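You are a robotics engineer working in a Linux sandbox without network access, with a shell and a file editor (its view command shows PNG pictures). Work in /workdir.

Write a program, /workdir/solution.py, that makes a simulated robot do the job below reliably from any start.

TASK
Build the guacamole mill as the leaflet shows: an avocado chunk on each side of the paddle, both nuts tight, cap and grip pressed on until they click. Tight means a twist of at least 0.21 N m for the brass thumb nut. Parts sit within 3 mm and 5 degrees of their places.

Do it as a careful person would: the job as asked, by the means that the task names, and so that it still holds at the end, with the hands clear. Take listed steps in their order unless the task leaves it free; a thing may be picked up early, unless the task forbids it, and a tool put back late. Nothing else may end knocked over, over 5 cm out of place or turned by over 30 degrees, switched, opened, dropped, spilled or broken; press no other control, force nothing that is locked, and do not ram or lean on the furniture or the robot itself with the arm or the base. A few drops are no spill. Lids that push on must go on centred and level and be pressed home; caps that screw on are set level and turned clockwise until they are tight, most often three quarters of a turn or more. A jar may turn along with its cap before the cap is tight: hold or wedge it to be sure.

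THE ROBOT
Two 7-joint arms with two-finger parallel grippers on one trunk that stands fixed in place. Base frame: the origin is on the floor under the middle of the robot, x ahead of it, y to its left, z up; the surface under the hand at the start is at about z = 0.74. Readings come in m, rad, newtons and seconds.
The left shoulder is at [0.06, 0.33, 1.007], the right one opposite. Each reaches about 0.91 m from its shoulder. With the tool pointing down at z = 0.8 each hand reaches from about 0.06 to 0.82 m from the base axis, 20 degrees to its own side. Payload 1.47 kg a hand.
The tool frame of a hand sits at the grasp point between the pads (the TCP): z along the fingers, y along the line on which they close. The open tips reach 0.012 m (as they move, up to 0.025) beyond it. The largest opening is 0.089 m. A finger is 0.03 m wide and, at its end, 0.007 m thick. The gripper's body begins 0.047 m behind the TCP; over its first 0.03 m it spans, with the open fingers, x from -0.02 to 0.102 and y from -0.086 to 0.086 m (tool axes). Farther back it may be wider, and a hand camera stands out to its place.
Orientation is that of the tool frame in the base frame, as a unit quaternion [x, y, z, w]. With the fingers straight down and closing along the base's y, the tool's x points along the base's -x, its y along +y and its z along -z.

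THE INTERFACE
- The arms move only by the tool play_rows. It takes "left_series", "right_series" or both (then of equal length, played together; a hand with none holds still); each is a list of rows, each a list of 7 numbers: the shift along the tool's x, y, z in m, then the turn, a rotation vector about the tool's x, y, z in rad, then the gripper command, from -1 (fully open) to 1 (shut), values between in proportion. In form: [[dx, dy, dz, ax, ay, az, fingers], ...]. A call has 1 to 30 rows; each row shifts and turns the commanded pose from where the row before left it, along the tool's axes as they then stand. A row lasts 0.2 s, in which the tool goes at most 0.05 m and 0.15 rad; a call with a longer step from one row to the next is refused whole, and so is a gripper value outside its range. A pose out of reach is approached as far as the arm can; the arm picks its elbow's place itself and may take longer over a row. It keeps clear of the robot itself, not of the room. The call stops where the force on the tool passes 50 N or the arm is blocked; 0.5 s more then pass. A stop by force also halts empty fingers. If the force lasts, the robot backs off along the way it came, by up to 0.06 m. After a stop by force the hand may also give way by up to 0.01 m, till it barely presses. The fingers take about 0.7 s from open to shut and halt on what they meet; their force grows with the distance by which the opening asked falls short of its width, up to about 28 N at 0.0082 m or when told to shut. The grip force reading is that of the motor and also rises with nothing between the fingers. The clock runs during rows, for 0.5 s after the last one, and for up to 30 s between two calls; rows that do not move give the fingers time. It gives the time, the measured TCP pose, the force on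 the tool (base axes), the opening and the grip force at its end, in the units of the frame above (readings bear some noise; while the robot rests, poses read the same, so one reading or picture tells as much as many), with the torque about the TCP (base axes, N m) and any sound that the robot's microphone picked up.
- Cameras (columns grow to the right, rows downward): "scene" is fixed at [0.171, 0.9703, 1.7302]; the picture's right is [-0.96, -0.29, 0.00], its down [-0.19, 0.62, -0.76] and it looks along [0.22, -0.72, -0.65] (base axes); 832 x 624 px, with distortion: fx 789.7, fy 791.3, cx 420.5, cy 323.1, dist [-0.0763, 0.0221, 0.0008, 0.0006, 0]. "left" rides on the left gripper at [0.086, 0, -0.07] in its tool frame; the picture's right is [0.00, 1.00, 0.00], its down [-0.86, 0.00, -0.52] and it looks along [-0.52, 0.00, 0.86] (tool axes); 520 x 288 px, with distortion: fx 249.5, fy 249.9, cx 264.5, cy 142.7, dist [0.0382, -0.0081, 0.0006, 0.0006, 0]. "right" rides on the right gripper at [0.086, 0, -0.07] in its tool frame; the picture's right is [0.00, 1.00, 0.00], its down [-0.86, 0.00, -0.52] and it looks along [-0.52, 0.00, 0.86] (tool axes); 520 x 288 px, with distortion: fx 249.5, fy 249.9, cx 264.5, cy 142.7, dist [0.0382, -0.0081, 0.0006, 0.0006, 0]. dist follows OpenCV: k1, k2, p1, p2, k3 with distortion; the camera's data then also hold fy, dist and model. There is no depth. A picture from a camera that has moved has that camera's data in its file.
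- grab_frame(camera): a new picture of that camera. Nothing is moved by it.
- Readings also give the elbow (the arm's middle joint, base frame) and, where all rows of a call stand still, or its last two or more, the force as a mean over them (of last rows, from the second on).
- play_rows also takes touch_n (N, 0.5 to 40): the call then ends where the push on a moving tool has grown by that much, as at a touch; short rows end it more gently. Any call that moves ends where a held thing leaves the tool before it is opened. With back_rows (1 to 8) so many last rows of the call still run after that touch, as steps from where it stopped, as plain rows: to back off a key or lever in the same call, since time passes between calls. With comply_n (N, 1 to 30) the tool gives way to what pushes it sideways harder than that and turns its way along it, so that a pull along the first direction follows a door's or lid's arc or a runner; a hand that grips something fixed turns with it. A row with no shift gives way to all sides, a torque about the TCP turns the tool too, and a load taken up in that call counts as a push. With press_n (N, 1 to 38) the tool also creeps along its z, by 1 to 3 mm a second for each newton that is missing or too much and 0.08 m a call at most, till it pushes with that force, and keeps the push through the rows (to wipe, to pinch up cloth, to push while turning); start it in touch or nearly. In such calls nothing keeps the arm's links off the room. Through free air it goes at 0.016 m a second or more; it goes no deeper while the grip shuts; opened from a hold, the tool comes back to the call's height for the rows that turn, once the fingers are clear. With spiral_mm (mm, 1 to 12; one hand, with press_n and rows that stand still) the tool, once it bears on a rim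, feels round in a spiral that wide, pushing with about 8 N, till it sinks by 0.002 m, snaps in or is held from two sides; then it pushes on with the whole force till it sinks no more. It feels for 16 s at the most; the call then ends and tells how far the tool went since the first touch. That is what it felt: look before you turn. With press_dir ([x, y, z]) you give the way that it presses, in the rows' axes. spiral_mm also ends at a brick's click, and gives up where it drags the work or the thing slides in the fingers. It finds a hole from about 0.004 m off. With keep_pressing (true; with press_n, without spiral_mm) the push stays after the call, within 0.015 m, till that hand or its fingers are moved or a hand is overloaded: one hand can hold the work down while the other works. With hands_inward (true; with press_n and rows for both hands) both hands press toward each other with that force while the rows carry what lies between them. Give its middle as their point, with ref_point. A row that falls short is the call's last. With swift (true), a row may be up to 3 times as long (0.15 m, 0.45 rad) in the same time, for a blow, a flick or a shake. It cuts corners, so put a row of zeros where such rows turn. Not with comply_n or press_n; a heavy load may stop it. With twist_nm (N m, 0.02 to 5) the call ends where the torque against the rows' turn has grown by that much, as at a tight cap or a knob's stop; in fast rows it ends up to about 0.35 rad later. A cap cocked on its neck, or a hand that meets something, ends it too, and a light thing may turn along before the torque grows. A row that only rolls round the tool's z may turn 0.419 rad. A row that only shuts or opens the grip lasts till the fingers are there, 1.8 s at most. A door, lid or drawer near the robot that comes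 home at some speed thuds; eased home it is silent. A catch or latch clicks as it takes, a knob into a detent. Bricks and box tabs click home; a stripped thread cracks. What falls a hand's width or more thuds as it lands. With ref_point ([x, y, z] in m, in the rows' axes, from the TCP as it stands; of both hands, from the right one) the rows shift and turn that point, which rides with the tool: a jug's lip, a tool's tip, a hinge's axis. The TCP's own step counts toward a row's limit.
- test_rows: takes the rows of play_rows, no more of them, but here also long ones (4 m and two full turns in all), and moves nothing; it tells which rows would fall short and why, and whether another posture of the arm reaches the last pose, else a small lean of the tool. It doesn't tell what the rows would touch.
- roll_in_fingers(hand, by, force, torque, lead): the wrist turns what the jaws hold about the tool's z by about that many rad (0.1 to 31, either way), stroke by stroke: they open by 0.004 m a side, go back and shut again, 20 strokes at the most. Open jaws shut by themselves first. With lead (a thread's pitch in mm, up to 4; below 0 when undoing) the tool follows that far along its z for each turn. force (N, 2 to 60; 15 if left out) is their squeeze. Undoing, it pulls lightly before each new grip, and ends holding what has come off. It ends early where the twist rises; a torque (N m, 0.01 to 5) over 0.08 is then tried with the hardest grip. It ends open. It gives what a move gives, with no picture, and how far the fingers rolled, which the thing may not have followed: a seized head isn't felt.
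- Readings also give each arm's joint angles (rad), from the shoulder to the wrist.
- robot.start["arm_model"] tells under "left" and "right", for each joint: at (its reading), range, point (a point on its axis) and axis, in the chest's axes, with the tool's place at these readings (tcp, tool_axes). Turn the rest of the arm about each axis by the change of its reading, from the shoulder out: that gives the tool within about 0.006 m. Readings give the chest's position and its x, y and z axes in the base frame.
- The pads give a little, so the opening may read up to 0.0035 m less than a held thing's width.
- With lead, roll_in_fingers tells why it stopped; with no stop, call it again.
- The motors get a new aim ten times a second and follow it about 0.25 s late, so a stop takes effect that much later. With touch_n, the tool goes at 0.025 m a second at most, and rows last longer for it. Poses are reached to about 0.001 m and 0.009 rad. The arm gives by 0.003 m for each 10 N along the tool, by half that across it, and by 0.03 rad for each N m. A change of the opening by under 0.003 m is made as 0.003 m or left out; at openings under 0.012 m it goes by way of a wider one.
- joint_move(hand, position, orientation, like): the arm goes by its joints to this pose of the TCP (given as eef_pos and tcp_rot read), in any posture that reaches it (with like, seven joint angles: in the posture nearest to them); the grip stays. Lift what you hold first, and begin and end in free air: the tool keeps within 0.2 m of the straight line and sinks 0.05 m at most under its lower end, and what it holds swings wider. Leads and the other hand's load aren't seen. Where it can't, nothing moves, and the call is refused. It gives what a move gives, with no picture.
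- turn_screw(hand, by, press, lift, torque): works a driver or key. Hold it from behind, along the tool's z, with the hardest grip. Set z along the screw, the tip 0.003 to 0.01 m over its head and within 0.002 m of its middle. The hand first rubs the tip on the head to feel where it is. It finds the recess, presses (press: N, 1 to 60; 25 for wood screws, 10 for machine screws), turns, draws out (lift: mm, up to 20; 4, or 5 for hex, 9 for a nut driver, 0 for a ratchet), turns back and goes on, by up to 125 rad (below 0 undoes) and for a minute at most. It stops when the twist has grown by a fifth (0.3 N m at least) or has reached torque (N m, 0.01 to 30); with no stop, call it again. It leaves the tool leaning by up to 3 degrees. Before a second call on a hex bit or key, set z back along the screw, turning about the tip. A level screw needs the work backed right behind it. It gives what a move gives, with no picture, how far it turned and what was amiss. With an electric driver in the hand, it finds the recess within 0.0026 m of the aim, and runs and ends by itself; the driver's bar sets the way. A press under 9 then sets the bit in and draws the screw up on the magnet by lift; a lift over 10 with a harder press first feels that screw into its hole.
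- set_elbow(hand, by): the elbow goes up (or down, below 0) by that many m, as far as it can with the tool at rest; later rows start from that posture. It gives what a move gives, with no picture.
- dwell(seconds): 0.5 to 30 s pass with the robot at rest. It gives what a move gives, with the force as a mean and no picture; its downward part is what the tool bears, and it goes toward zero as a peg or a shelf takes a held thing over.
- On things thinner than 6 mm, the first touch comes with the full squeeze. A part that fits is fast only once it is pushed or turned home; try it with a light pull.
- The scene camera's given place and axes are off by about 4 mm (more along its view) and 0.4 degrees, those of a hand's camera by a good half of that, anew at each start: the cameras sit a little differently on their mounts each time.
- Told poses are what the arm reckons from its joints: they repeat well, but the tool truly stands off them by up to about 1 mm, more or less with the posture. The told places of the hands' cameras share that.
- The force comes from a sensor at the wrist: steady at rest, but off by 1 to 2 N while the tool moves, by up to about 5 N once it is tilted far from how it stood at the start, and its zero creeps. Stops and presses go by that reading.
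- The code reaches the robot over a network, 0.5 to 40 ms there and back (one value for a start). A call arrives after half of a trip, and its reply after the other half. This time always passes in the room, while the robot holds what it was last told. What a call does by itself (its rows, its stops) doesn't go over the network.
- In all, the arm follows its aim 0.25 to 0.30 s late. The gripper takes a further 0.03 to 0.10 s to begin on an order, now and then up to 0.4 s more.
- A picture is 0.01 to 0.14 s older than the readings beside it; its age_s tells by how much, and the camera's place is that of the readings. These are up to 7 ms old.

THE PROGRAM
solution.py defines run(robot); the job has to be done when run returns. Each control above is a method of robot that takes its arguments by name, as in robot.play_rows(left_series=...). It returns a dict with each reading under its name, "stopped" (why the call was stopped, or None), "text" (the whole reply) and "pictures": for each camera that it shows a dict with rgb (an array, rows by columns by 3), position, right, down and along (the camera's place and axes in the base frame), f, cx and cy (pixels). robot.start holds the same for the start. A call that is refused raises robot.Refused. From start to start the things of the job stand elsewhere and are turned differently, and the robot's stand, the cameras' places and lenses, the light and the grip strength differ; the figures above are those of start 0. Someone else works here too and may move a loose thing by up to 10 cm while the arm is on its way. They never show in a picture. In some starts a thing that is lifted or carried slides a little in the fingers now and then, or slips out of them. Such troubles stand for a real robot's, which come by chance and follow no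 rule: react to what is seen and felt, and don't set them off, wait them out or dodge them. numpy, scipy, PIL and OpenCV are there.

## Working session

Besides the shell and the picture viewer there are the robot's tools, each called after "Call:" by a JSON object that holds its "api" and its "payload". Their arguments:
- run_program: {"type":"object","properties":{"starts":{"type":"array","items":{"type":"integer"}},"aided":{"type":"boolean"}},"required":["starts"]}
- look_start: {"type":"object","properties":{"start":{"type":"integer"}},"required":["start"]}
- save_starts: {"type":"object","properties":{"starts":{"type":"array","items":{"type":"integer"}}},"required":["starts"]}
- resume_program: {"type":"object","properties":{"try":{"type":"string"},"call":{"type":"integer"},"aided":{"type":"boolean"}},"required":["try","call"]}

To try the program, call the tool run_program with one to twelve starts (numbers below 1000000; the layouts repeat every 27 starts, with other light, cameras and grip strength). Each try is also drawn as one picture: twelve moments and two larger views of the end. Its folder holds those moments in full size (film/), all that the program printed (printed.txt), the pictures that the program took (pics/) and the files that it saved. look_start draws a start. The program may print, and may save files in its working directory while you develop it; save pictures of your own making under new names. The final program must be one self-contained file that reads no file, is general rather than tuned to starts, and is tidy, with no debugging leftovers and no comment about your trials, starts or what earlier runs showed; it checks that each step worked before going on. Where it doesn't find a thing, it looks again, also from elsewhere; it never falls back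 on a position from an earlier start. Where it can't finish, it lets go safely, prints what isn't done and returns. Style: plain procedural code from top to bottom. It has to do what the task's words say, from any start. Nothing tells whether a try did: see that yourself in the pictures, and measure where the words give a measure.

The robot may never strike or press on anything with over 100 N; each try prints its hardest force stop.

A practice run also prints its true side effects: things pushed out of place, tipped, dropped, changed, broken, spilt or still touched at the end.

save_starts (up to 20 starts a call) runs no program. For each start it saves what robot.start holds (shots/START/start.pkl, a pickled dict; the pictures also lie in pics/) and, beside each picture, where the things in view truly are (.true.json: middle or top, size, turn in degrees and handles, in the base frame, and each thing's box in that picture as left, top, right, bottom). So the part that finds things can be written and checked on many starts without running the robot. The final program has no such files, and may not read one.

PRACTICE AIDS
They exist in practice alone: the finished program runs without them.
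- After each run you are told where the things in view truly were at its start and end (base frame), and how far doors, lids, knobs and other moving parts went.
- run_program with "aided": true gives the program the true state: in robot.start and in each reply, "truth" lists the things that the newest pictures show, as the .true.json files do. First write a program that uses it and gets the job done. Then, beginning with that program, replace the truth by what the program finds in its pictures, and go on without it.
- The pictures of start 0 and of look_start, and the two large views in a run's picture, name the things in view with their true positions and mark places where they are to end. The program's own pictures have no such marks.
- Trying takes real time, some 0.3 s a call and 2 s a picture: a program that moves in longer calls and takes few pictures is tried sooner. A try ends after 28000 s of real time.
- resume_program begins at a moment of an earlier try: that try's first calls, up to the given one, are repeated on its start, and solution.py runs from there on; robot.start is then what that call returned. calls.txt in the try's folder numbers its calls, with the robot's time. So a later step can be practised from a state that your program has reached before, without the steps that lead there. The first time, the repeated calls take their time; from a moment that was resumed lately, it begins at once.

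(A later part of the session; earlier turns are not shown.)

```bash
cd /workdir; cat dev/70_steps.py | head -330
```

```text
# ---------------------------------------------------------------- taking a part

def sharpest_rest(kind, spot, views):
    """Of all the ways in which a small part may rest at a spot, the one whose outline follows the edges most closely."""
    poses = [resting(kind, spot, heading, lean, level) for lean, level in KINDS[kind]['rests']
             for heading in np.arange(12 if lean else 1) * np.pi / 6]
    poses = [settle(kind, pose, views, 4, (6, 3, 2))[0] for pose in poses if can_rest(kind, pose)]
    return max([settle(kind, pose, views, 2, (3, 2))[0] for pose in poses], key=lambda pose: sharpness(kind, pose, views))


def seen_at(kind, spot, views):
    """The loose part of a kind that some new pictures show at rest at a spot, or None."""
    notice(views, afresh=kind)
    log('close look', kind, [(round(p['score'], 2), middle_of(p), round(lean_of(p['pose']))) for p in loose(kind)])
    seen = [part for part in loose(kind) if part['score'] > SURE and np.linalg.norm(middle_of(part) - spot) < 0.025]
    part = max(seen, key=lambda part: part['score'], default=None)
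    if part and kind == 'cap':
        part['pose'] = sharpest_rest(kind, middle_of(part), views)
    return part


def lies_otherwise(part, other):
    """Whether two sightings of a part differ by more than the pictures can mistake."""
    apart = np.degrees(np.arccos(min(abs(part['pose'][:3, 2] @ other['pose'][:3, 2]), 1)))
    return apart > (22 if size_of(part['kind']) < 0.04 else 5) or abs(middle_of(part)[2] - middle_of(other)[2]) > 7 * MM


def rather_askew(kind, spot, views, part):
    """In place of the part seen at rest at a spot, if any: one that leans or lies on something, if that shows much better."""
    to_beat = sharpness(kind, part['pose'], views) + 0.15 if part else 0
    log('to beat', round(to_beat, 2))
    if to_beat < PLAIN:
        forget(part)
        found = [other for other in askew_sightings(kind, views, spot, 0.04)
                 if not part or sharpness(kind, other['pose'], views) > to_beat and lies_otherwise(part, other)]
        part = max(found, key=lambda other: other['score'], default=part)
        log('askew', [(round(p['score'], 2), round(sharpness(kind, p['pose'], views), 2), middle_of(p), round(lean_of(p['pose']))) for p in found])
        take_in([part] if part else [])
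    return part if any(part is other for other in loose(kind)) else None


def brightness(view, pose, points):
    return sample(view['image'].mean(2), project(view, apply(pose, points))[None])


def hole_is_misplaced(kind, pose, view):
    """Whether a picture shows the hole of a lying cap or grip at the other end than was thought."""
    facing = unit(view['eye'][:3, 3] - apply(pose, KINDS[kind]['middle'])) @ pose[:3, 2]
    radius, contrast = {'cap': (0.0045, 0.55), 'grip': (0.0075, 0.78)}[kind]
    face = np.vstack([circle(share * radius, KINDS[kind]['height'] * (facing > 0)) for share in (0.2, 0.45, 0.75, 1)])
    dark, bright = np.percentile(brightness(view, pose, face), [10, 75])
    log('hole', kind, 'facing', round(facing, 2), round(dark / bright, 2), round(bright))
    return abs(facing) > 0.3 and (dark < contrast * bright) == (facing > 0)


def right_way_round(part, views):
    """The pose of a part that looks much the same another way round, by what tells the two apart from one end."""
    kind, pose = part['kind'], part['pose']
    view = max(views, key=lambda view: abs(view['eye'][:3, 2] @ pose[:3, 2])) if kind != 'nut' else views[-1]
    end_for_end = pose @ frame(Z * KINDS[kind]['height'], turn(X * np.pi))
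    if kind == 'crank':
        pose = max(pose, pose @ frame(-Y * 0.062, turn(Z * np.pi)), key=lambda pose: brightness(view, pose, PIN_TOP).mean())
    elif kind == 'nut' and abs(pose[2, 2]) > 0.99:
        pose = max(pose, end_for_end, key=lambda pose: settle(kind, pose, [view], 4)[1])
    elif kind in ('cap', 'grip') and lean_of(pose) > 20 and hole_is_misplaced(kind, pose, view):
        pose = end_for_end
    return pose if pose is part['pose'] else settle(kind, pose, views, 3, (5, 3, 2))[0]


def slanting_headings(part):
    """From where to look at a part at a slant: at a nut from its side, at a lying cap or grip from one end."""
    pose = part['pose']
    turns = np.arange(90, 450, 30) if part['kind'] == 'nut' else np.add.outer([0, -15, 15, -30, 30], [0, 180]).ravel()
    small = part['kind'] in ('nut', 'cap', 'grip') and lean_of(pose) > 4
    return np.arctan2(pose[1, 2], pose[0, 2]) + np.radians(turns) if small else None


def close_look(part):
    """Looks from close by at where a loose part was; returns it as it lies now, or None, and the pictures.

    A picture from above does not tell how a small or a doubtful part rests, so these get a slanting one too."""
    kind, spot, size = part['kind'], middle_of(part), size_of(part['kind'])
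    views = [view_of(spot, 0.18 + size / 2, AHEAD if size > 0.2 else None)]
    if part.get('askew'):
        forget(part)
    seen = seen_at(kind, spot, views)
    troubled = part.get('askew') or any(STATE['failed'][kind, hand] for hand in HANDS)
    if (troubled or seen['score'] < PLAIN or size < 0.04) if seen else is_missing(kind):
        spot, first = middle_of(seen or part), dict(seen or {'score': 0})
        views.append(view_of(spot, 0.165 + size / 2, slanting_headings(seen or part), vantages=SLANTING))
        seen = rather_askew(kind, spot, views, seen_at(kind, spot, views))
        if not seen and first['score'] > 0.85 and not troubled:
            seen = first
            take_in([seen])
    if seen:
        seen['pose'] = right_way_round(seen, views)
        log('way round', kind, middle_of(seen), round(lean_of(seen['pose'])), seen['pose'][:3, 2], round(np.degrees(heading_of(seen['pose']))), seen.get('askew'))
    return seen, views


def find(kind, choice=0):
    """Finds a loose part of a kind, a fallen one first, if need be by a search; returns it and some pictures."""
    for shift in (None, (0, 0), (0.06, 0.07), (-0.04, -0.08)):
        if shift:
            search(kind, shift)
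        for _ in range(3):
            known = [part for part in loose(kind) if part['score'] > SURE]
            known.sort(key=lambda part: -1 if part.get('askew') else lean_of(part['pose']))
            part, views = close_look(known[choice % len(known)]) if known else (None, [])
            if part:
                return part, views
    raise Setback(f'no {kind} is to be seen')


def hover_over(part, plan, views):
    """Brings the open hand over a part and looks whether it is still there; returns its pose for the grip."""
    hand, grip, kind = plan['hand'], plan['grip'], part['kind']
    travel(hand, shifted(plan['stand'] @ grip['pose'], Z * HOVER))
    set_opening(hand, plan['opening'])
    if part['placed']:
        return plan['stand']
    view = look(hand)
    guesses = [part['pose']]
    if kind in BATTENS and not part.get('askew'):
        guesses = [shifted(part['pose'], Z * (level - part['pose'][2, 3])) for _, level in KINDS[kind]['rests']]
    pose = max((settle(kind, guess, [view, *views], 2, (6, 3, 2)) for guess in guesses), key=lambda fitted: fitted[1])[0]
    share = fit(kind, pose, [view], (1, 1, 1), (0.3, 0.3, 1), reaches=(4, 3))[1]
    log('hover', kind, round(share, 2), pose[:3, 3] - part['pose'][:3, 3], round(lean_of(pose)))
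    if share < 0.3:
        raise Setback(f'the {kind} is no longer where it was')
    spin = swing(plan['stand'][:3, 2], pose[:3, 2] * np.sign(pose[:3, 2] @ plan['stand'][:3, 2]))
    stand = pose @ inverse(part['pose']) @ plan['stand']
    part['pose'] = pose
    return frame(stand[:3, 3], spin @ plan['stand'][:3, :3]) if KINDS[kind]['turns'] > 2 else stand


def held_pose():
    held = STATE['held']
    return shifted(tool_pose(held['hand']) @ held['pose'], Z * held['higher'])


def tool_for(pose):
    """The tool's pose at which the held part has a pose."""
    return shifted(pose, -Z * STATE['held']['higher']) @ inverse(STATE['held']['pose'])


def check_hold(resting_still=False):
    """Finds in a picture how the held part sits in the fingers, where it may have slid or swung.

    While the part still rests on the bench, this also tells how much higher it is than camera and arm make it out."""
    held = STATE['held']
    view, kind = look(held['hand']), held['part']['kind']
    tool = view['tool']
    pads = apply(tool, Z * (tip_reach(held['width']) - 0.007))
    axes = np.c_[unit(np.cross(tool[:3, 1], Z)), tool[:3, 1], unit(np.cross(np.cross(tool[:3, 1], Z), tool[:3, 1]))]
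    roll = 4 if kind in ('bowl', 'hopper') else 0.4
    before = tool @ held['pose']
    if resting_still:
        fits = [fit(kind, before, [view], (0.3, 0.3, 1.3), (roll, 0.5, 0.4), axes, pads, (5, 3, 2))]
    else:
        fits = [fit(kind, shifted(before, -Z * slid * MM), [view], (0.3, 0.2, 1.5 if slid else 0.6), (roll, 1, 0.4),
                    axes, pads, (5, 3, 2)) for slid in (0, 3, 6, 9)]
        fits.append(fit(kind, before, [view], (1, 0.3, 4), (roll, 5, 0.6), axes, pads, (16, 10, 6, 3, 2)))
    scores = [sharpness(kind, pose, [view]) - 0.08 * (index > 0) for index, (pose, _) in enumerate(fits)]
    pose, share = fits[np.argmax(scores)]
    log('in hand', round(share, 2), (pose - before)[:3, 3] @ axes, np.degrees(turn_of(pose @ inverse(before)) @ axes).round(1), np.round(scores, 2))
    if kind == 'crank':
        pose = fit('keyhole', pose, [view], (1, 1, 0.01), (0.01, 0.01, 0.01), reaches=(4, 3, 2))[0]
    if resting_still:
        held['higher'] = (before - pose)[2, 3]
    held['pose'] = inverse(tool) @ pose
    return share


def close_softly(hand, width):
    """Closes the fingers on a soft part just so far that they bear on it with a few newtons."""
    for squeeze in SOFT_SQUEEZES:
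        set_opening(hand, width + 3 * MM)
        set_opening(hand, width - squeeze)
        stand_still(hand, 2)
        if reading(hand, 'gripper_force') > 1.5:
            return


def seize(part, plan, views=()):
    """Goes down on a part and closes the fingers on it."""
    hand, grip, kind = plan['hand'], plan['grip'], part['kind']
    STATE['plan'] = plan
    stand = hover_over(part, plan, views)
    goal = stand @ grip['pose']
    go(hand, shifted(goal, Z * min(0.045, STATE['aim'][hand][2, 3] - goal[2, 3])), stride=0.01)
    stopped = move(hand, shifted(goal, Z * 0.02), stride=0.004, touch_n=4) or move(hand, goal, stride=0.003, touch_n=4)
    if stopped and tool_pose(hand)[2, 3] > goal[2, 3] + 2 * MM:
        raise Setback(f'the fingers met something on their way to the {kind}')
    if kind == 'chunk':
        close_softly(hand, grip['width'])
    else:
        set_opening(hand, 0)
    width = float(reading(hand, 'width'))
    if abs(width - grip['width']) > 4.5 * MM or width < 0.7 * MM:
        set_opening(hand, plan['opening'])
        raise Setback(f'the fingers did not close on the {kind} as they should')
    miss = inverse(tool_pose(hand)) @ goal
    in_socket = kind == 'paddle' and lean_of(stand) < 10
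    origin = {'pose': stand, 'short': 0, 'catches': {16 * MM: 0.8 * MM} if in_socket else {}, 'rise': HOVER, 'up': Z,
              **({'place': part['place']} if part['placed'] else {})}
    STATE['held'] = {'hand': hand, 'part': part, 'width': grip['width'], 'from': origin, 'seat': origin, 'higher': 0.0,
                     'pose': frame(miss[:3, 3] * [1, 0, 1], turn(turn_of(miss) * Y)) @ inverse(grip['pose'])}
    part['placed'] = False


def take(part, plan, views=()):
    """Seizes a part and lifts it."""
    seize(part, plan, views)
    check_hold(resting_still=True)
    lift(plan['hand'], 0.012, stride=0.004)
    lift(plan['hand'], HOVER - 0.012)


def is_held():
    """Whether the fingers still bear on what they took; for the soft grip on a chunk, a picture may have to tell."""
    hand, kind = STATE['held']['hand'], STATE['held']['part']['kind']
    return reading(hand, 'width') > 0.5 * MM and (reading(hand, 'gripper_force') > 0.6 or kind == 'chunk' and check_hold() > 0.5)


def check_still_held():
    held = STATE['held']
    if not is_held() or reading(held['hand'], 'width') < held['width'] - 6 * MM:
        raise Setback(f"the {held['part']['kind']} has slipped")


# ---------------------------------------------------------------- setting a part down

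def carry_to(seats):
    """Carries the held part to over the handiest of some seats; returns the seat with the part's pose in it."""
    held = STATE['held']
    hand, kind = held['hand'], held['part']['kind']
    for _ in range(3):
        grip = {'pose': inverse(held['pose']), 'width': held['width']}
        _, seat, tool = best_seat(hand, kind, grip, seats, obstacles(held['part']))
        if seat is None:
            raise Setback(f'there is no room to set the {kind} down as it is held')
        goal = tool @ held['pose']
        travel(hand, shifted(tool, Z * seat['rise']))
        held['seat'] = {**seat, 'pose': goal}
        check_still_held()
        if check_hold() < 0.2:
            raise Setback(f'the {kind} does not sit in the fingers as it should')
        if np.linalg.norm(turn_of(grip['pose'] @ held['pose'])) < 0.06:
            return held['seat']
    raise Setback(f'the {kind} keeps shifting in the fingers')


def on_way_in(seat, height):
    """A part's pose at a height on its way into a seat."""
    return shifted(seat['pose'], seat['up'] * height)


def height_over(seat):
    return held_pose()[2, 3] - seat['pose'][2, 3]


def sink(seat, end, touch):
    """Lowers the held part straight to a height over its seat, slowly where it may catch; returns whether it met something."""
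    hand, height, rows = STATE['held']['hand'], height_over(seat), []
    down, goal = -seat['up'] @ STATE['aim'][hand][:3, :3], shifted(STATE['aim'][hand], seat['up'] * (end - height))
    while height > end + 1e-4:
        near = any(-4 * MM < height - catch < 6 * MM for catch in [*seat['catches'], 0])
        step = min(1.3 * MM if near else 4 * MM, height - end)
        rows.append([*(down * step).tolist(), 0, 0, 0, STATE['fingers'][hand]])
        height -= step
    stopped = play(hand, rows, touch_n=touch)
    note_aim(hand, goal, stopped)
    return bool(stopped)


def push_on_part():
    """The force on the held part, beyond what the tool bore with it in free air."""
    return reading(STATE['held']['hand'], 'ft_force') - STATE['held']['weight']


def peck_in(seat, play_room, lever):
    """Taps the held part down at the likeliest spots not yet tried, till it goes in; its seat then lies there.

    With a lever, the distance from the part's middle at which it has to fit, its turn is searched too."""
    hand, pose = STATE['held']['hand'], held_pose()
    start = shifted(STATE['aim'][hand], Z * (tool_pose(hand) - STATE['aim'][hand])[2, 3])
    axes = np.c_[np.cross(unit(start[:3, 1] * [1, 1, 0]), Z), unit(start[:3, 1] * [1, 1, 0]), Z]
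    across_hole, turned = np.linspace(-4.5, 4.5, 31) * MM, np.linspace(-1.6, 1.6, 9) * MM if lever else [0]
    spots = np.stack(np.meshgrid(across_hole, across_hole, turned), -1).reshape(-1, 3)
    odds = np.exp(-np.linalg.norm(spots / MM / [1.1, 0.75, 0.45], axis=1))
    for _ in range(PECKS):
        spot = spots[odds.argmax()]
        above = nudged(start, pose[:3, 3], axes, [*spot[:2], 2 * MM, 0, 0, spot[2] / (lever or 1)])
        raised = shifted(STATE['aim'][hand], Z * (above[2, 3] - STATE['aim'][hand][2, 3]))
        go(hand, raised, above, above, shifted(above, -Z * 5.5 * MM), stride=0.003)
        check_still_held()
        moved = held_pose()[:3, 3] - pose[:3, 3]
        reached = np.r_[moved @ axes[:, :2], turn_of(held_pose() @ inverse(pose))[2] * lever]
        log('peck', spot * 1000, reached * 1000, round(moved[2] * 1000, 1), push_on_part())
        if push_on_part()[2] < 2.5 or moved[2] < -2.7 * MM:
            seat['pose'] = shifted(seat['pose'], (held_pose() - seat['pose'])[:3, 3] * [1, 1, 0])
            return
        for centre, share in ((reached, 0.8), (spot, 0.3)):
            odds *= 1 - share * np.exp(-(np.linalg.norm(spots - centre, axis=1) / play_room) ** 4)
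    raise Setback(f"the {STATE['held']['part']['kind']} does not find its way in")


def wiggle_down(depth):
    """Lowers the held part in small circles and rocks it a little, past a ledge or a tight spot."""
    hand, centre = STATE['held']['hand'], held_pose()[:3, 3]
    rounds = [(np.cos(row * np.pi / 4), np.sin(row * np.pi / 4), row / 16) for row in range(16)] + [(0, 0, 1)]
    changes = [[1.3 * MM * x, 1.3 * MM * y, -depth * share, 0.015 * x, 0.015 * y, 0] for x, y, share in rounds]
    move(hand, *[nudged(STATE['aim'][hand], centre, np.eye(3), change) for change in changes], touch_n=12)


def slide_down(seat, end, enough):
    """Lowers the held part toward a height over its seat till it is low enough, and works it in where it catches.

    A part that stays stuck just short of that has slid in the fingers. Returns whether it has come to bear on something."""
    kind, lowest, stalls = STATE['held']['part']['kind'], np.inf, 0
    last_catch = min(seat['catches'], default=-np.inf)
    while stalls < (4 if seat['catches'] else 1):
        on_rods = kind in ON_RODS and height_over(seat) < last_catch - 3 * MM
        touched = sink(seat, end, touch=2.5 if kind == 'chunk' else 9 if on_rods else 4)
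        height = height_over(seat)
        log('height', round(height, 4), held_pose()[:2, 3] - seat['pose'][:2, 3], touched)
        check_still_held()
```

```bash
cd /workdir; cat dev/40_parts.py; cat dev/dbg.py; cat /tmp/fb.py
```

```text
# ---------------------------------------------------------------- the parts

TABLE_TOP, BOARD_TOP = 0.74, 0.752
ROD_Y, ROD_LEDGE = 0.092, 0.183
# Some flat parts lie on two battens each: their length and their places along the part (mm).
BATTENS = {'deck': (120, (-71, 71)), 'bridge': (40, (-50, 50)), 'crank': (36, (-66, 3))}
# The bench round the mill, in the axes of its base: the board's corners, the table's near edge and the wall.
BOARD_LOW, BOARD_HIGH = np.array([-0.225, -0.43]), np.array([0.105, 0.43])
TABLE_EDGE, WALL = -0.254, -0.575
WORK_AREA = ((0.12, -0.76), (0.92, 0.6))


def corners(points):
    flat = np.ptp(points[:, 2]) == 0
    return points[ConvexHull(points[:, :2] if flat else points).vertices]


def edge(colour, points, inward=False, within=None):
    """An outline to be seen in pictures: a colour ends at a convex piece, or inward at a hole, within a rim."""
    return {'colour': colour, 'points': corners(points), 'inward': inward, 'within': within}


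def describe(colour, solids, edges=None, body=None, holes=(), turns=24, flips=False, rests=(), count=1):
    """A kind of part, with its origin under its middle and its z up as it sits in the mill.

    Its main colour shows on some convex solids, less some holes. It looks the same in so many turns about z.
    Rests are the leans in degrees and the levels at which it may be found, besides upright on board or table."""
    body = np.vstack(solids) if body is None else np.vstack(body)
    return {'colour': colour, 'solids': [corners(solid) for solid in solids], 'body': body, 'turns': turns,
            'edges': edges or [edge(colour, solid) for solid in solids], 'holes': holes, 'flips': flips,
            'rests': (*rests, (0, BOARD_TOP), (0, TABLE_TOP)), 'count': count, 'height': body[:, 2].max(),
            'middle': (np.vstack(solids).min(0) + np.vstack(solids).max(0)) / 2}


def top_face(points):
    return points[points[:, 2] == points[:, 2].max()]


def spacer(colour, length):
    tube = lathe((10, 0), (10, length))
    return describe(colour, [tube], [edge(colour, tube), *[edge('dark', lathe((4.6, z))) for z in (0, length)]],
                    flips=True, rests=LYING, count=2)


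LYING, UPTURNED = [(90, BOARD_TOP), (90, TABLE_TOP)], [(180, BOARD_TOP), (180, TABLE_TOP)]
TIPPED, ON_BATTENS = [(11, TABLE_TOP)], [(0, BOARD_TOP + 9 * MM)]
BASE, RODS = slab(150, 230, 0, 22, corner=3, spacing=9), [lathe((4, 22), (4, 199), y=y) for y in (-92, 92)]
LEAFLET = apply(frame(axes=turn(Y * 0.63)), slab(2, 420, 0, 325, spacing=12))
BOWL = lathe((30, 0), (30, 4), (37, 7), (48, 14), (55, 22), (60, 35), (62.5, 56))
DECK, DECK_HOLE = slab(144, 224, 0, 12, corner=12), lathe((55, 0), (55, 12))
HOPPER, HOPPER_RIM = lathe((53.5, 0), (53.5, 18), (61, 18), (61, 21), (55, 21), (64, 66)), lathe((61.5, 66))
SIEVE, SIEVE_HUB = lathe((50, 0), (50, 3), (0.1, 3)), lathe((11, 3), (11, 19))
BLADES = [slab(3, 94, 0.5, 27.5), lathe((11, 16), (11, 28))]
SHAFT = [lathe((5, 28), (5, 106)), lathe((4, 106), (4, 118)), lathe((2.4, 118), (2.4, 128))]
CHUNK = MM * np.array([[share * np.cos(a) - 14.5, y, share * np.sin(a)] for y in np.linspace(-21, 21, 8)
                       for share in (0, 15, 29 * np.sqrt(1 - ((y - 7) / 50) ** 2)) for a in np.linspace(0, 1.57, 9)])
BRIDGE = slab(30, 220, 0, 14, corner=8, spacing=3)
CRANK, CRANK_PIN = slab(24, 88, 0, 12, corner=8, y=-31, spacing=3), lathe((4, 12), (4, 32), y=-62)
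KEYHOLE, PIN_TOP = top_face(slab(6.2, 8.2, 0, 12)), lathe((2, 32), y=-62)
NUT_HEAD, NUT_COLLAR = lathe((14.7, 5), (14.7, 14)), lathe((8, 0), (8, 5))
KINDS = {
    'base': describe('red', [BASE], [edge('red', slab(150, 230, 1.5, 20, 3)), edge('brass', lathe((40, 24.4))),
                                     *[edge('steel', rod) for rod in RODS]], [BASE, *RODS], turns=2),
    'leaflet': describe('paper', [LEAFLET], turns=1),
    'bowl': describe('blue', [BOWL], body=[BOWL, BOWL * [0.95, 0.95, 1]], rests=TIPPED),
    'deck': describe('red', [DECK], [edge('lit red', slab(144, 224, 10.4, 10.4, 12)), edge('lit red', top_face(DECK_HOLE), True),
                                     *[edge('lit red', lathe((4.7, 12), y=y), True) for y in (-92, 92)]],
                     [DECK[np.hypot(DECK[:, 0], DECK[:, 1]) > 55 * MM], DECK_HOLE], [DECK_HOLE],
                     turns=2, rests=ON_BATTENS),
    'hopper': describe('tin', [lathe((65.5, 66))],
                       [edge('tin', lathe((64, 66))), edge('tin', HOPPER_RIM, True),
                        edge('tin', lathe((51, 3)), within=HOPPER_RIM), edge('tin', lathe((45, 3)), True, HOPPER_RIM)],
                       [HOPPER, lathe((45, 3), (51, 3), (51, 18), (61.5, 66))], [lathe((60, 66))], rests=TIPPED),
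    'sieve': describe('grey', [SIEVE], [edge('grey', SIEVE), edge('brass', SIEVE_HUB), edge('dark', lathe((4.6, 19)))],
                      [SIEVE, SIEVE_HUB], rests=TIPPED),
    'paddle': describe('green', BLADES, [*[edge('green', p) for p in BLADES], *[edge('steel', p) for p in SHAFT]],
                       BLADES + SHAFT, turns=2),
    'bridge': describe('red', [BRIDGE], [edge('lit red', slab(30, 220, 12.4, 12.4, 8)), edge('lit red', lathe((5.5, 14)), True),
                                         *[edge('lit red', lathe((4.7, 14), y=y), True) for y in (-92, 92)]],
                       turns=2, rests=ON_BATTENS),
    'crank': describe('black', [CRANK], [edge('black', CRANK), edge('lit black', top_face(CRANK)),
                                         edge('dark', KEYHOLE), edge('light', CRANK_PIN)],
                      [CRANK, CRANK_PIN], turns=1, rests=ON_BATTENS),
    'long spacer': spacer('black', 75),
    'short spacer': spacer('green', 60),
    'chunk': describe('avocado', [CHUNK], [edge('yellow', CHUNK)], turns=1, count=2),
    'nut': describe('brass', [NUT_HEAD, NUT_COLLAR],
                    [edge('brass', NUT_HEAD), edge('brass', NUT_COLLAR), *[edge('dark', lathe((4.6, z))) for z in (0, 14)]],
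                    rests=[*LYING, *UPTURNED, (30, TABLE_TOP), (55, TABLE_TOP)], count=2),
    'grip': describe('green', [lathe((9, 0), (11.7, 6), (13, 20), (13, 29), (8, 35))], rests=LYING),
    'cap': describe('brass', [lathe((9, 0), (9, 14), (6, 18))], rests=LYING),
    # Not parts, but the spots by which paddle and crank are measured where they have to meet.
    'shaft': describe('light', [lathe((4.8, 106))], count=0),
    'keyhole': describe('dark', [KEYHOLE], count=0),
}


def off_board(points):
    """How far some points lie beyond the board's edge; before the mill is found, all count as on the board."""
    if 'bench' not in STATE:
        return np.full(np.shape(points)[:-1], -1.0)
    local = apply(inverse(STATE['bench']), points)[..., :2]
    return np.maximum(BOARD_LOW - local, local - BOARD_HIGH).max(-1)


def ground(points):
    """Height of the board or the table under some points."""
    return np.where(off_board(points) < 0, BOARD_TOP, TABLE_TOP)


def size_of(kind):
    return np.ptp(KINDS[kind]['body'], axis=0).max()


def middle_of(part):
    return apply(part['pose'], KINDS[part['kind']]['middle'])


def body_of(part):
    return apply(part['pose'], KINDS[part['kind']]['body'])



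import pickle as _pk, time as _tm, base64 as _b64, zlib as _zl, traceback as _tb
np.set_printoptions(precision=4, suppress=True, linewidth=200, legacy='1.25') if np.__version__ >= '2' else np.set_printoptions(precision=4, suppress=True, linewidth=200)
_command = command
_LOG = {'n': 0}
class _Enough(Exception): pass
_run = run
def run(robot):
    try: _run(robot)
    except _Enough: print('dev time limit', undone())
def log(*a):
    with open('log.txt', 'a') as f: print('%6.1f' % STATE['readings']['time'], *a, file=f)
def checkpoint(name):
    if 'tag' not in _LOG:
        for p in STATE['parts']: log(p['kind'], '%.2f' % p['score'], middle_of(p), '%.0f' % lean_of(p['pose']))
    _LOG['tag'] = name
    if STATE['readings']['time'] - _LOG.setdefault('t0', STATE['readings']['time']) > 2800: raise _Enough()
    d = {k: v for k, v in STATE.items() if k not in ('robot', 'readings')}
    d['readings'] = {k: v for k, v in STATE['readings'].items() if k not in ('pictures', 'truth', 'text')}
    d['start'] = {k: STATE['robot'].start[k] for k in ('arm_model', 'chest position')}
    _pk.dump(d, open('ck%03d.pkl' % _LOG['n'], 'wb')); return '===== %s checkpoint %d real %d' % (name, _LOG['n'], _tm.time() % 100000)
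def peek(hand):
    look(hand)
_get_ready, _take_stock = get_ready, take_stock
def get_ready(robot):
    _LOG['resumed'] = RESUME and robot.start['time'] > 1
    restore(robot, *RESUME) if _LOG['resumed'] else _get_ready(robot)
def take_stock():
    if not _LOG['resumed']: _take_stock()
def restore(robot, blob, n):
    d = _pk.loads(_zl.decompress(_b64.b64decode(blob)))
    robot.start.update(d.pop('start')); STATE.update({'heard': '', 'wood': {}, 'least gap': 0.0015, 'plan': None, 'failed': collections.Counter(), 'missed': {h: [] for h in HANDS}, **d}, robot=robot); _LOG['n'] = n
def command(name, **k):
    h = k.get('hand') or k.get('camera') or ('left' if 'left_series' in k else 'right')
    _LOG['n'] += 1
    try:
        r = _command(name, **k)
    except Setback as e:
        log('#%d' % _LOG['n'], name, 'REFUSED', e); raise
    if name == 'grab_frame':
        _pk.dump({'pic': r['pictures'][h], 'hand': h, 'width': STATE['readings'].get(h + '_width'), 'mount': STATE['mount'].get(h), 'truth': r.get('truth'), 'tag': _LOG.get('tag'), 'parts': STATE.get('parts'), 'held': STATE.get('held'), 'bench': STATE.get('bench'), 'battens': STATE.get('battens'), 'wood': dict(STATE['wood'])}, open('v%03d.pkl' % _LOG['n'], 'wb'))
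        log('#%d' % _LOG['n'], 'look', h)
    elif name != 'dwell':
        o = {a: b for a, b in k.items() if not a.endswith('series') and a not in ('press_dir', 'hand', 'position', 'orientation', 'like')}
        extra = {a: b for a, b in r.items() if not a.startswith(('left_', 'right_', 'chest', 'left j', 'right j')) and a not in ('time', 'text', 'stopped', 'pictures', 'truth')}
        log('#%d' % _LOG['n'], name[:4], h[0], o or '', np.array(r[h + '_eef_pos']), 'F', r[h + '_ft_force'], 'T', r[h + '_ft_torque'], 'w', r[h + '_width'], r[h + '_gripper_force'], (r['stopped'] or '').replace('the force on the tool changed by as much as was asked', 'TOUCH').split('; the commanded')[0][:200], extra or '')
    return r
# replay of perception on the pictures of a final-build run
exec(open('/workdir/dev/z.py').read())
from PIL import Image
def pics(run,a=1,b=9999):
    fs=[(int(os.path.basename(f).split('_')[0]),f) for f in glob.glob(f'/workdir/runs/{run}/pics/*.png')]
    return [(n,f) for n,f in sorted(fs) if a<=n<=b and 'scene' not in f]
def pv(f,w=0.089):
    h=f[:-4].split('_')[-1]; d=json.load(open(f[:-4]+'.json')); d['rgb']=np.array(Image.open(f).convert('RGB'))
    v=make_view(h,d,w,STATE['mount'][h]); v['name']=f; v['rec']={'tag':''}; return v
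def stock(run,verbose=True):
    global find_base,survey
    s=int(run.split('start')[1]); get_ready(Fake(s)); STATE.pop('bench',None)
    st=STATE['robot'].start['pictures']
    vs=[make_view(h,st[h],FULL_OPENING,STATE['mount'][h]) for h in HANDS]
    P=pics(run); k=0
    while 'bench' not in STATE:
        vs.append(pv(P[k][1])); k+=1
        for part in sort_out(sightings('base', vs) + sightings('deck', vs), []):
            if part['kind'] == 'base' and part['score'] > 0.5:
                part.update(pose=part['pose'] @ frame(axes=turn(Z * np.pi * (part['pose'][0, 0] < 0))), placed=True)
                STATE['parts'], STATE['bench'] = [part], part['pose']; break
    n=sum(postures(hand,[overhead(apply(STATE['bench'],[x,y,0.39]),hd)])[1][0] for hand,x,y,hd in LOOKOUTS)
    first=vs[2:]; rest=[pv(f) for _,f in P[k:k+n]]
    fb,sv=find_base,survey
    find_base=lambda:first; survey=lambda:rest
    take_stock(); find_base,survey=fb,sv
    if verbose:
        for p in STATE['parts']: print('%-13s'%p['kind'],p['placed'],middle_of(p),'lean %.0f hd %.0f'%(lean_of(p['pose']),np.degrees(heading_of(p['pose']))),round(p['score'],2))
    return first+rest
```

```bash
cd /workdir; cat dev/70_steps.py | tail -n +330
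```

```text
        check_still_held()
        if height < enough or stalls and height < min(enough + 6 * MM, last_catch - 5 * MM):
            return touched or push_on_part()[2] > 2.5
        stalls, lowest = (stalls + 1) * (height > lowest - 1.5 * MM), min(lowest, height)
        catch = min(seat['catches'], key=lambda catch: abs(height - catch), default=np.inf)
        on_ledge = kind in ON_RODS and abs((held_pose() - placed('base')[0]['pose'])[2, 3] - ROD_LEDGE) < 3 * MM
        if stalls and abs(height - catch) < 3.5 * MM:
            peck_in(seat, seat['catches'][catch], LEVERS.get(kind, 0) * (catch == last_catch))
        elif stalls > 1 and on_ledge:
            peck_in(seat, 0.7 * MM, LEVERS.get(kind, 0))
        elif stalls and seat['catches']:
            wiggle_down(min(height - end, 0.006))
    raise Setback(f'the {kind} does not go into its place')


def line_up(seat, height):
    """Lowers the held part to a height over its seat in short steps, and takes up what the arm strays from its aim."""
    hand = STATE['held']['hand']
    for rest in (0.004, 0.002, 0):
        go(hand, on_way_in(seat, height + rest) @ inverse(held_pose()) @ STATE['aim'][hand], stride=0.002)
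        log('line', held_pose()[:3, 3] - seat['pose'][:3, 3], np.degrees(turn_of(held_pose() @ inverse(seat['pose']))))


def is_on_rod():
    """Whether something holds the spacer in the fingers from the side."""
    hand, along = STATE['held']['hand'], placed('base')[0]['pose'][:3, 1]
    start = STATE['aim'][hand]
    for way in (2, -2, 3.5, -3.5):
        if np.linalg.norm(push_on_part()[:2]) > 1.3:
            break
        go(hand, shifted(start, along * way * MM), stride=0.002)
    held_aside = np.linalg.norm(push_on_part()[:2]) > 1.3
    log('rod', push_on_part(), way)
    if STATE['aim'][hand] is not start:
        go(hand, start, stride=0.002)
    return held_aside


def lower_into(seat):
    """Lowers the held part into its seat. The bridge goes onto the paddle's shaft first, and with it to the rods."""
    held = STATE['held']
    hand, kind, top = held['hand'], held['part']['kind'], max([0.002, *seat['catches']])
    go(hand, *[tool_for(on_way_in(seat, top + height)) for height in (0.016, 0.01)], stride=0.004, touch_n=8)
    held['weight'] = reading(hand, 'ft_force')
    if 'place' not in seat:
        slide_down(seat, 0 if seat['short'] else -2.5 * MM, 5 * MM)
        return
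    line_up(seat, top + 3 * MM)
    if kind == 'bridge':
        to_rods = (placed('deck')[0]['pose'] - seat['pose'])[:3, 3] * [1, 1, 0]
        slide_down(seat, 0.043, 0.045)
        line_up(seat, 0.037)
        slide_down(seat, 0.0315, 0.033)
        go(hand, shifted(STATE['aim'][hand], to_rods), stride=0.001)
    end = 0 if seat['short'] else 2 * MM if kind == 'grip' else -6 * MM
    borne = slide_down(seat, end, LOW_ENOUGH.get(kind, 3.5) * MM)
    if end < 0 and not borne or 'spacer' in kind and not is_on_rod():
        raise Setback(f'the {kind} meets nothing where it should go')
    if kind == 'nut' and height_over(seat) < 3 * MM:
        raise Setback('the nut slides down the rod without taking its thread')


def hang_crank():
    """Gives the crank, once it is in the mill, the lean with which it hangs there; cap and grip go with it."""
    for crank in placed('crank'):
        sag = CRANK_SAGS[any(cap.get('fast') for cap in placed('cap'))]
        crank['pose'] = frame(crank['pose'][:3, 3], turn(Z * heading_of(crank['pose'])) @ turn(X * sag))
        for part in placed('grip') + placed('cap'):
            part['pose'] = places(part['kind'])[0]


def let_go(seat):
    """Opens the fingers a little and draws the hand straight up."""
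    held = STATE['held']
    hand, part, pose = held['hand'], held['part'], held_pose()
    felt = is_held() and not seat['short'] and part['kind'] not in ('nut', 'cap', 'grip')
    set_opening(hand, release_opening(held['width']))
    axes = seat['pose'][:3, :3] @ turn(-Y * seat.get('tilt', 0))
    part['pose'] = frame([*pose[:2, 3], seat['pose'][2, 3] - seat['short']], axes)
    part.update(placed='place' in seat, place=seat.get('place'), score=1.0, hand=hand, felt=felt, home=False)
    STATE.update(held=None, plan=None)
    hang_crank()
    lift(hand, 0.02, stride=0.005)
    lift(hand, max(seat['rise'] - 0.02, 0.001), stride=0.02)


def set_aside(part):
    """Moves a loose part to a free spot where it is easy to take."""
    found, views = close_look(part)
    plan = found and plan_aside(found)
    if not plan:
        raise Setback(f"there is no way to move the {part['kind']} aside")
    log('aside', part['kind'], plan['hand'], round(plan['cost'], 2), plan['opening'])
    take(found, plan, views)
    seat = carry_to(plan['seats'])
    lower_into(seat)
    let_go(seat)


def draw_out():
    """Raises the held part out of the seat for which it was meant, with a wiggle where it binds."""
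    hand, seat = STATE['held']['hand'], STATE['held']['seat']
    for _ in range(5):
        rest = seat['rise'] - height_over(seat)
        if rest < 2 * MM or not move(hand, shifted(STATE['aim'][hand], seat['up'] * rest), stride=0.004, touch_n=6):
            return
        wiggle_down(-0.006)


def put_back():
    """Returns the held part to where it was taken."""
    held = STATE['held']
    hand, seat = held['hand'], held['from']
    draw_out()
    check_hold()
    if np.linalg.norm((held_pose() - seat['pose'])[:2, 3]) > 0.005:
        travel(hand, tool_for(shifted(seat['pose'], Z * HOVER)))
    go(hand, tool_for(shifted(seat['pose'], Z * 0.025)), stride=0.008)
    held['weight'] = reading(hand, 'ft_force')
    attempt(slide_down, seat, -MM, 5 * MM)
    let_go(seat)


# ---------------------------------------------------------------- making parts fast

def clicked():
    return 'snap' in STATE['heard'] or 'click' in STATE['heard']


def roll(hand, turns, pitch):
    """Turns the nut between the fingers; returns whether the twist has risen to that of a tight nut."""
    reply = command('roll_in_fingers', hand=hand, by=float(turns * 2 * np.pi), force=20, torque=TIGHT, lead=pitch / MM)
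    STATE['aim'][hand], stopped = tool_pose(hand), reply['stopped'] or ''
    if 'nothing' in stopped:
        raise Setback('the nut is not between the fingers')
    return 'twist' in stopped


def screw_down(seat):
    """Turns the held nut down its thread till it is tight; one that binds early is backed off and started anew."""
    hand, backed_off = STATE['held']['hand'], False
    for _ in range(8):
        turns = height_over(seat) / THREAD
        tight = roll(hand, np.clip(turns + 0.3, 1.5, 4.9), THREAD if turns > 0.5 else 0.01 * THREAD)
        log('screwed', round(height_over(seat), 4))
        peek(hand)
        if tight and (height_over(seat) < 2.5 * MM or backed_off):
            return
        if tight:
            backed_off = True
            roll(hand, -1, -THREAD)
    raise Setback('the nut does not get tight')


def press_home():
    """Presses the held cap down till it clicks."""
    hand = STATE['held']['hand']
    for force in (13, 20, 30):
        if not clicked():
            stand_still(hand, 3, press_n=force, press_dir=(-tool_pose(hand)[2, :3]).tolist())
    if not clicked():
        raise Setback('the cap does not click')


def straighten(seat):
    """Turns the held crank to and fro through its play, which brings it and the paddle in line with the bridge."""
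    hand, pose = STATE['held']['hand'], held_pose()
    heading = wrap(heading_of(placed('bridge')[0]['pose']), np.pi)
    off = heading - heading_of(pose)
    go(hand, *[nudged(STATE['aim'][hand], pose[:3, 3], np.eye(3), [0, 0, 0, 0, 0, off + side * np.copysign(CRANK_PLAY, off)])
               for side in (1, -1, 0)], stride=0.001)
    seat['pose'][:3, :3] = placed('paddle')[0]['pose'][:3, :3] = turn(Z * heading)


def fasten(seat):
    """Screws down the held nut, straightens the held crank or presses on the held cap."""
    part = STATE['held']['part']
    if part['kind'] == 'nut':
        screw_down(seat)
    elif part['kind'] == 'crank':
        straighten(seat)
    elif part['kind'] == 'cap':
        press_home()
    part['fast'] = part['kind'] == 'nut' or clicked()


def plan_squeeze():
    """The hand and the level tool pose with one finger under the crank's end and the other well over the grip."""
    place, points = places('grip')[0], obstacles(*placed('crank'), *placed('grip'))
    wide, narrow = SQUEEZE_OPENINGS[[0, -1]]
    ways = [turn(Z * np.radians(heading)) @ place[:3, 0] for heading in (0, -10, 10, -20, 20, -30, 30, -40, 40)]
    lows = [frame(apply(place, [0, aside, 0.014]) - way * (tip_reach(narrow) - 0.007), np.c_[np.cross(up, way), up, way])
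            for way in ways for aside in (0.005, 0.008) for up in (Z, -Z)]
    goals = [shifted(low, Z * (wide - narrow) / 2) for low in lows]
    gaps = np.array([min(gap_to(points, pose @ frame(-Z * back), hand_boxes(opening))
                         for pose, opening in ((low, narrow), (goal, wide)) for back in (0, 0.01, 0.02))
                     for low, goal in zip(lows, goals)])
    plans = []
    for rank, hand in enumerate(HANDS):
        costs = judge(hand, [goal @ frame(-Z * 0.05) for goal in goals], [wide], obstacles(), 0.04)
        costs[(gaps < MM) | ~postures(hand, lows)[1]] = np.inf
        costs += np.arange(len(goals)) / 30 + rank
        plans.append((costs.min(), hand, goals[costs.argmin()]))
    cost, hand, goal = min(plans, key=lambda plan: plan[0])
    if not np.isfinite(cost):
        raise Setback('no hand gets round the end of the crank')
    return hand, goal


def squeeze_grip(part):
    """Presses the grip onto its pin between two fingers, since the crank would give way to a push from above."""
    part['home'] = placed('crank')[0]['home'] = False
    hand, goal = plan_squeeze()
    travel(hand, goal @ frame(-Z * 0.05))
    set_opening(hand, SQUEEZE_OPENINGS[0])
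    go(hand, goal @ frame(-Z * 0.027), stride=0.008)
    go(hand, shifted(STATE['aim'][hand], Z * (goal[2, 3] - tool_pose(hand)[2, 3])))
    STATE['heard'] = ''
    if not move(hand, STATE['aim'][hand] @ frame(Z * 0.027), stride=0.003, touch_n=2.5):
        peek(hand)
        for before, opening in zip(SQUEEZE_OPENINGS, SQUEEZE_OPENINGS[1:]):
            set_opening(hand, opening)
            lift(hand, (opening - before) / 2)
        set_opening(hand, 0)
        stand_still(hand, 3)
        peek(hand)
        set_opening(hand, SQUEEZE_OPENINGS[-1])
    go(hand, STATE['aim'][hand] @ frame(-Z * 0.05), stride=0.005)
    part['fast'] = clicked()
    if not part['fast']:
        raise Setback('the grip does not click')


# ---------------------------------------------------------------- looking at the mill

def uncovered(part, view):
    """A picture with the outlines of the parts that sit over a placed part."""
    later = [*PLACES][['base', *PLACES].index(part['kind']):]
    above = [other for kind in later if kind not in ('paddle', 'sieve') for other in placed(kind)]
    return {**view, 'hidden': [outline(view, corners(body_of(other)))[3] for other in above]}


def carry_along(part, pose):
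    """Gives a placed part a new pose. The plates go with the rods, so all that is built moves with them;
    cap and grip move with the crank."""
    change = pose @ inverse(part['pose'])
    along = ['base', *PLACES] if part['kind'] in ('base', 'deck', 'bridge') else ['cap', 'grip'] * (part['kind'] == 'crank')
    for other in STATE['parts']:
        if other is part or other['placed'] and other['kind'] in along:
            other['pose'] = change @ other['pose']


def measure(part, view):
    """Finds where a placed part sits; returns the share of its outline that shows."""
    spin = 4 if KINDS[part['kind']]['turns'] < 3 else 0.01
    if part['kind'] == 'paddle' and placed('bridge'):
        pose, share = fit('shaft', part['pose'], [view], (2, 2, 0.01), (0.01, 0.01, 0.01), reaches=(5, 3, 2))
    else:
        doubt = [uncovered(part, view)], (3, 3, 0.2), (0.02, 0.02, spin)
        pose, share = fit(part['kind'], part['pose'], *doubt, reaches=(8, 5, 3, 2))
        if share < 0.4 and part['kind'] in ('paddle', 'crank'):
            guesses = [nudged(part['pose'], part['pose'][:3, 3], np.eye(3), np.r_[np.zeros(5), np.radians(angle)])
                       for angle in range(-176, 180, 8)]
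            turned = max((fit(part['kind'], guess, *doubt) for guess in guesses), key=lambda fitted: fitted[1])
            pose, share = turned if turned[1] > share + 0.2 else (pose, share)
    log('measure', part['kind'], round(share, 2), pose[:3, 3], pose[:3, 3] - part['pose'][:3, 3], round(np.degrees(heading_of(pose)), 1))
    if share > SEEN:
        carry_along(part, pose)
        part['seen by'] = view['hand']
    return share


def find_mill_again(plate, view):
    """Searches a picture for the mill's big plate round where it was. A part that was let go last may have stayed behind."""
    fresh = [(part, part['pose']) for kind in ('bowl', 'chunk', 'long spacer', 'short spacer')
             for part in placed(kind) if not part['home']]
    shifts, doubt, found = np.linspace(-0.105, 0.105, 7), ((20, 20, 0.2), (0.02, 0.02, 8)), [(plate['pose'], 0.45)]
    guesses = [nudged(plate['pose'], plate['pose'][:3, 3], np.eye(3), [x, y, 0, 0, 0, spin])
               for x in shifts for y in shifts for spin in np.radians(np.linspace(-48, 48, 9))]
    rough = [fit(plate['kind'], guess, [view], *doubt, reaches=(16, 6)) for guess in guesses]
    for guess, _ in sorted(rough, key=lambda fitted: -fitted[1])[:30]:
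        carry_along(plate, guess)
        found.append(fit(plate['kind'], guess, [uncovered(plate, view)], *doubt))
    carry_along(plate, max(found, key=lambda fitted: fitted[1])[0])
    log('mill again', round(max(f[1] for f in found), 2), plate['pose'][:3, 3] - found[0][0][:3, 3], round(np.degrees(heading_of(plate['pose'])), 1))
    for part, before in fresh:
        part['pose'] = max(part['pose'], before, key=lambda pose: fit(part['kind'], pose, [view], (3, 3, 1), (1, 1, 3))[1])


def inspect(hand, kinds, heading=0):
    """Looks at the mill from above; measures its plates, the paddle or the crank, and the placed parts of some kinds."""
    plate = (placed('deck') or placed('base'))[0]
    for count in range(3):
        view = view_of(apply((placed('bridge') or [plate])[0]['pose'], Z * 0.02), 0.22, heading + AHEAD, hand)
        plate['score'] = measure(plate, view)
        if plate['score'] > 0.55:
            break
        if count == 2:
            raise Setback('the mill is not to be seen where it was')
        find_mill_again(plate, view_of(apply(plate['pose'], Z * 0.02), 0.36, count * np.pi / 2 + AHEAD, hand))
    kinds = {*kinds, 'bridge', 'crank' if placed('crank') else 'paddle'} - {plate['kind']}
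    for kind in sorted(kinds, key=['base', 'bridge', *PLACES].index):
        for part in placed(kind):
            part['score'] = measure(part, view)
```

```bash
cd /workdir; cat dev/build.sh; cat dev/lg.sh; ls runs/034_start411/pics | head -60 | tr '\n' ' '; head -110 runs/034_start411/calls.txt | cut -c1-60 | paste - - - | column -t -s$'\t'
```

```text
#!/bin/bash
# usage: [CK=runs/x/ckNNN.pkl] build.sh [extra files...]   (no extras = final build)
cd /workdir; cat dev/[1-7][0-9]_*.py "$@" > solution.py
if [ $# -gt 0 ]; then python3 - <<P >> solution.py
import base64,zlib
ck="$CK"
print('\nRESUME =', (base64.b64encode(zlib.compress(open(ck,'rb').read())).decode(), int(ck[-7:-4])) if ck else None)
P
else python3 - <<'P'
import re
s=''.join(l for l in open('solution.py') if not re.match(r'\s*(log|peek)\(',l))
open('solution.py','w').write(re.sub(r'\n{4,}','\n\n\n',s))
P
fi
python3 -m py_compile solution.py && wc -l solution.py; python3 -m pyflakes solution.py 2>/dev/null
#!/bin/bash
# compact log: lg.sh run from-call to-call   (A=1: all moves too)
awk -v a=${2:-0} -v b=${3:-99999} '{if(match($0,/ #[0-9]+ /)) n=substr($0,RSTART+2,RLENGTH-3)+0} n>=a && n<=b' /workdir/runs/$1/log.txt | if [ -n "$A" ]; then cat; else grep -v '#[0-9]* join.*[0-9]  $' | grep -v '#.* play .  \[.*[0-9]  $' | grep -v '#[0-9]* look'; fi | sed 's/array(//g; s/np.float64//g; s/stopped in row/row/; s/ (right hand)//; s/ (left hand)//; s/{.stopped.*//; s/  */ /g; s/ real [0-9]*//' | cut -c1-${W:-170}
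000_left.json 000_left.png 000_right.json 000_right.png 000_scene.json 000_scene.png 005_right.json 005_right.png 007_right.json 007_right.png 009_right.json 009_right.png 015_right.json 015_right.png 017_right.json 017_right.png 021_left.json 021_left.png 026_left.json 026_left.png 031_right.json 031_right.png 038_right.json 038_right.png 044_right.json 044_right.png 050_right.json 050_right.png 058_right.json 058_right.png 077_right.json 077_right.png 084_right.json 084_right.png 090_right.json 090_right.png 096_right.json 096_right.png 098_right.json 098_right.png 1010_right.json 1010_right.png 1015_right.json 1015_right.png 1019_right.json 1019_right.png 1026_right.json 1026_right.png 1033_right.json 1033_right.png 1039_right.json 1039_right.png 103_right.json 103_right.png 1053_right.json 1053_right.png 1058_right.json 1058_right.png 105_right.json 105_right.png bash: column: command not found
```

```bash
cd /workdir; head -130 runs/034_start411/calls.txt | cut -c1-40 | paste - - - - ; ls runs/034_start416/pics/*.png | sed 's/.*\///; s/.png//' | sort -n | tr '\n' ' '; grep -n -c . runs/034_start416/calls.txt
```

```text
1 1.4 s play_rows	2 4.8 s joint_move	3 9.9 s joint_move	4 9.9 s grab_frame
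5 12.7 s joint_move	6 12.7 s grab_frame	7 14.3 s joint_move	8 14.3 s grab_frame
9 15.2 s play_rows	10 20.2 s joint_move	11 20.9 s play_rows	12 20.9 s grab_frame
13 22.4 s joint_move	14 22.4 s grab_frame	15 25.3 s joint_move	16 28.9 s joint_move
17 28.9 s grab_frame	18 29.8 s play_rows	19 34.7 s joint_move	20 35.4 s play_rows
21 35.4 s grab_frame	22 47.2 s joint_move	23 50.0 s joint_move	24 50.7 s play_rows
25 50.7 s grab_frame	26 55.8 s play_rows	27 57.4 s joint_move	28 64.0 s play_rows
29 64.7 s play_rows	30 64.7 s grab_frame	31 66.7 s play_rows	32 69.4 s joint_move
33 71.7 s play_rows	34 72.8 s play_rows	35 72.8 s grab_frame	36 73.8 s play_rows
37 75.7 s play_rows	38 77.6 s play_rows	39 78.7 s play_rows	40 78.7 s grab_frame
41 80.1 s play_rows	42 81.4 s play_rows	43 84.3 s play_rows	44 86.8 s joint_move
45 90.3 s play_rows	46 90.3 s grab_frame	47 91.5 s play_rows	48 92.4 s play_rows
49 93.3 s play_rows	50 94.3 s play_rows	51 100.8 s play_rows	52 102.5 s play_rows
53 103.2 s play_rows	54 103.9 s play_rows	55 104.8 s play_rows	56 106.4 s play_rows
57 108.1 s play_rows	58 110.1 s joint_move	59 116.6 s play_rows	60 118.3 s play_rows
61 118.3 s grab_frame	62 120.3 s play_rows	63 123.3 s joint_move	64 129.8 s play_rows
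65 131.5 s play_rows	66 131.5 s grab_frame	67 133.9 s play_rows	68 135.9 s joint_move
69 142.4 s play_rows	70 143.9 s play_rows	71 143.9 s grab_frame	72 147.6 s play_rows
73 150.1 s joint_move	74 150.8 s play_rows	75 152.2 s play_rows	76 152.2 s grab_frame
77 154.6 s joint_move	78 154.6 s grab_frame	79 156.3 s play_rows	80 161.4 s joint_move
81 162.1 s play_rows	82 162.1 s grab_frame	83 163.9 s joint_move	84 163.9 s grab_frame
85 166.9 s joint_move	86 170.7 s joint_move	87 170.7 s grab_frame	88 176.0 s joint_move
89 176.0 s grab_frame	90 179.5 s joint_move	91 181.8 s joint_move	92 188.3 s play_rows
93 189.8 s play_rows	94 189.8 s grab_frame	95 192.1 s play_rows	96 194.2 s joint_move
97 200.7 s play_rows	98 202.4 s play_rows	99 202.4 s grab_frame	100 206.0 s play_rows
101 208.3 s joint_move	102 209.2 s play_rows	103 209.2 s grab_frame	104 211.4 s joint_move
105 211.4 s grab_frame	106 213.2 s play_rows	107 218.3 s joint_move	108 219.0 s play_rows
109 219.0 s grab_frame	110 221.3 s joint_move	111 221.3 s grab_frame	112 224.5 s joint_move
113 228.0 s joint_move	114 228.0 s grab_frame	115 233.3 s joint_move	116 233.3 s grab_frame
117 237.9 s joint_move	118 239.0 s play_rows	119 239.0 s grab_frame	120 240.4 s play_rows
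121 242.2 s joint_move	122 243.1 s play_rows	123 243.1 s grab_frame	124 247.3 s joint_move
125 250.5 s joint_move	126 250.6 s grab_frame	127 252.2 s joint_move	128 252.3 s grab_frame
129 257.5 s joint_move	130 257.5 s grab_frame		
000_left 000_right 000_scene 006_right 009_right 011_right 016_right 018_right 022_left 027_left 032_right 039_right 045_right 051_right 058_right 077_right 082_right 086_right 092_right 099_right 115_right 120_right 125_right 131_right 139_right 154_right 159_right 166_right 172_right 178_right 188_left 193_left 200_left 205_left 212_left 226_left 229_left 233_left 238_left 244_left 257_left 262_left 267_left 273_left 279_left 292_left 297_right 302_right 307_right 312_right 318_right 331_right 336_right 343_right 350_right 357_right 369_right 373_right 380_right 387_right 393_right 406_right 410_right 415_right 420_right 427_right 441_right 445_right 450_right 455_right 461_right 475_right 480_right 483_right 488_right 494_right 512_right 515_right 517_right 520_right 525_right 531_right 547_right 550_right 553_right 556_right 560_right 563_right 568_right 572_right 579_right 583_right 586_right 591_right 598_right 614_right 618_right 624_right 629_right 635_right 647_right 651_right 656_right 660_left 667_right 672_right 676_left 684_right 689_right 693_left 700_right 705_right 709_left 717_right 722_right 726_left 733_right 738_right 742_left 746_left 752_left 758_left 770_left 775_right 780_right 783_right 788_right 793_right 799_right 811_right 833_right 836_left 778
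```

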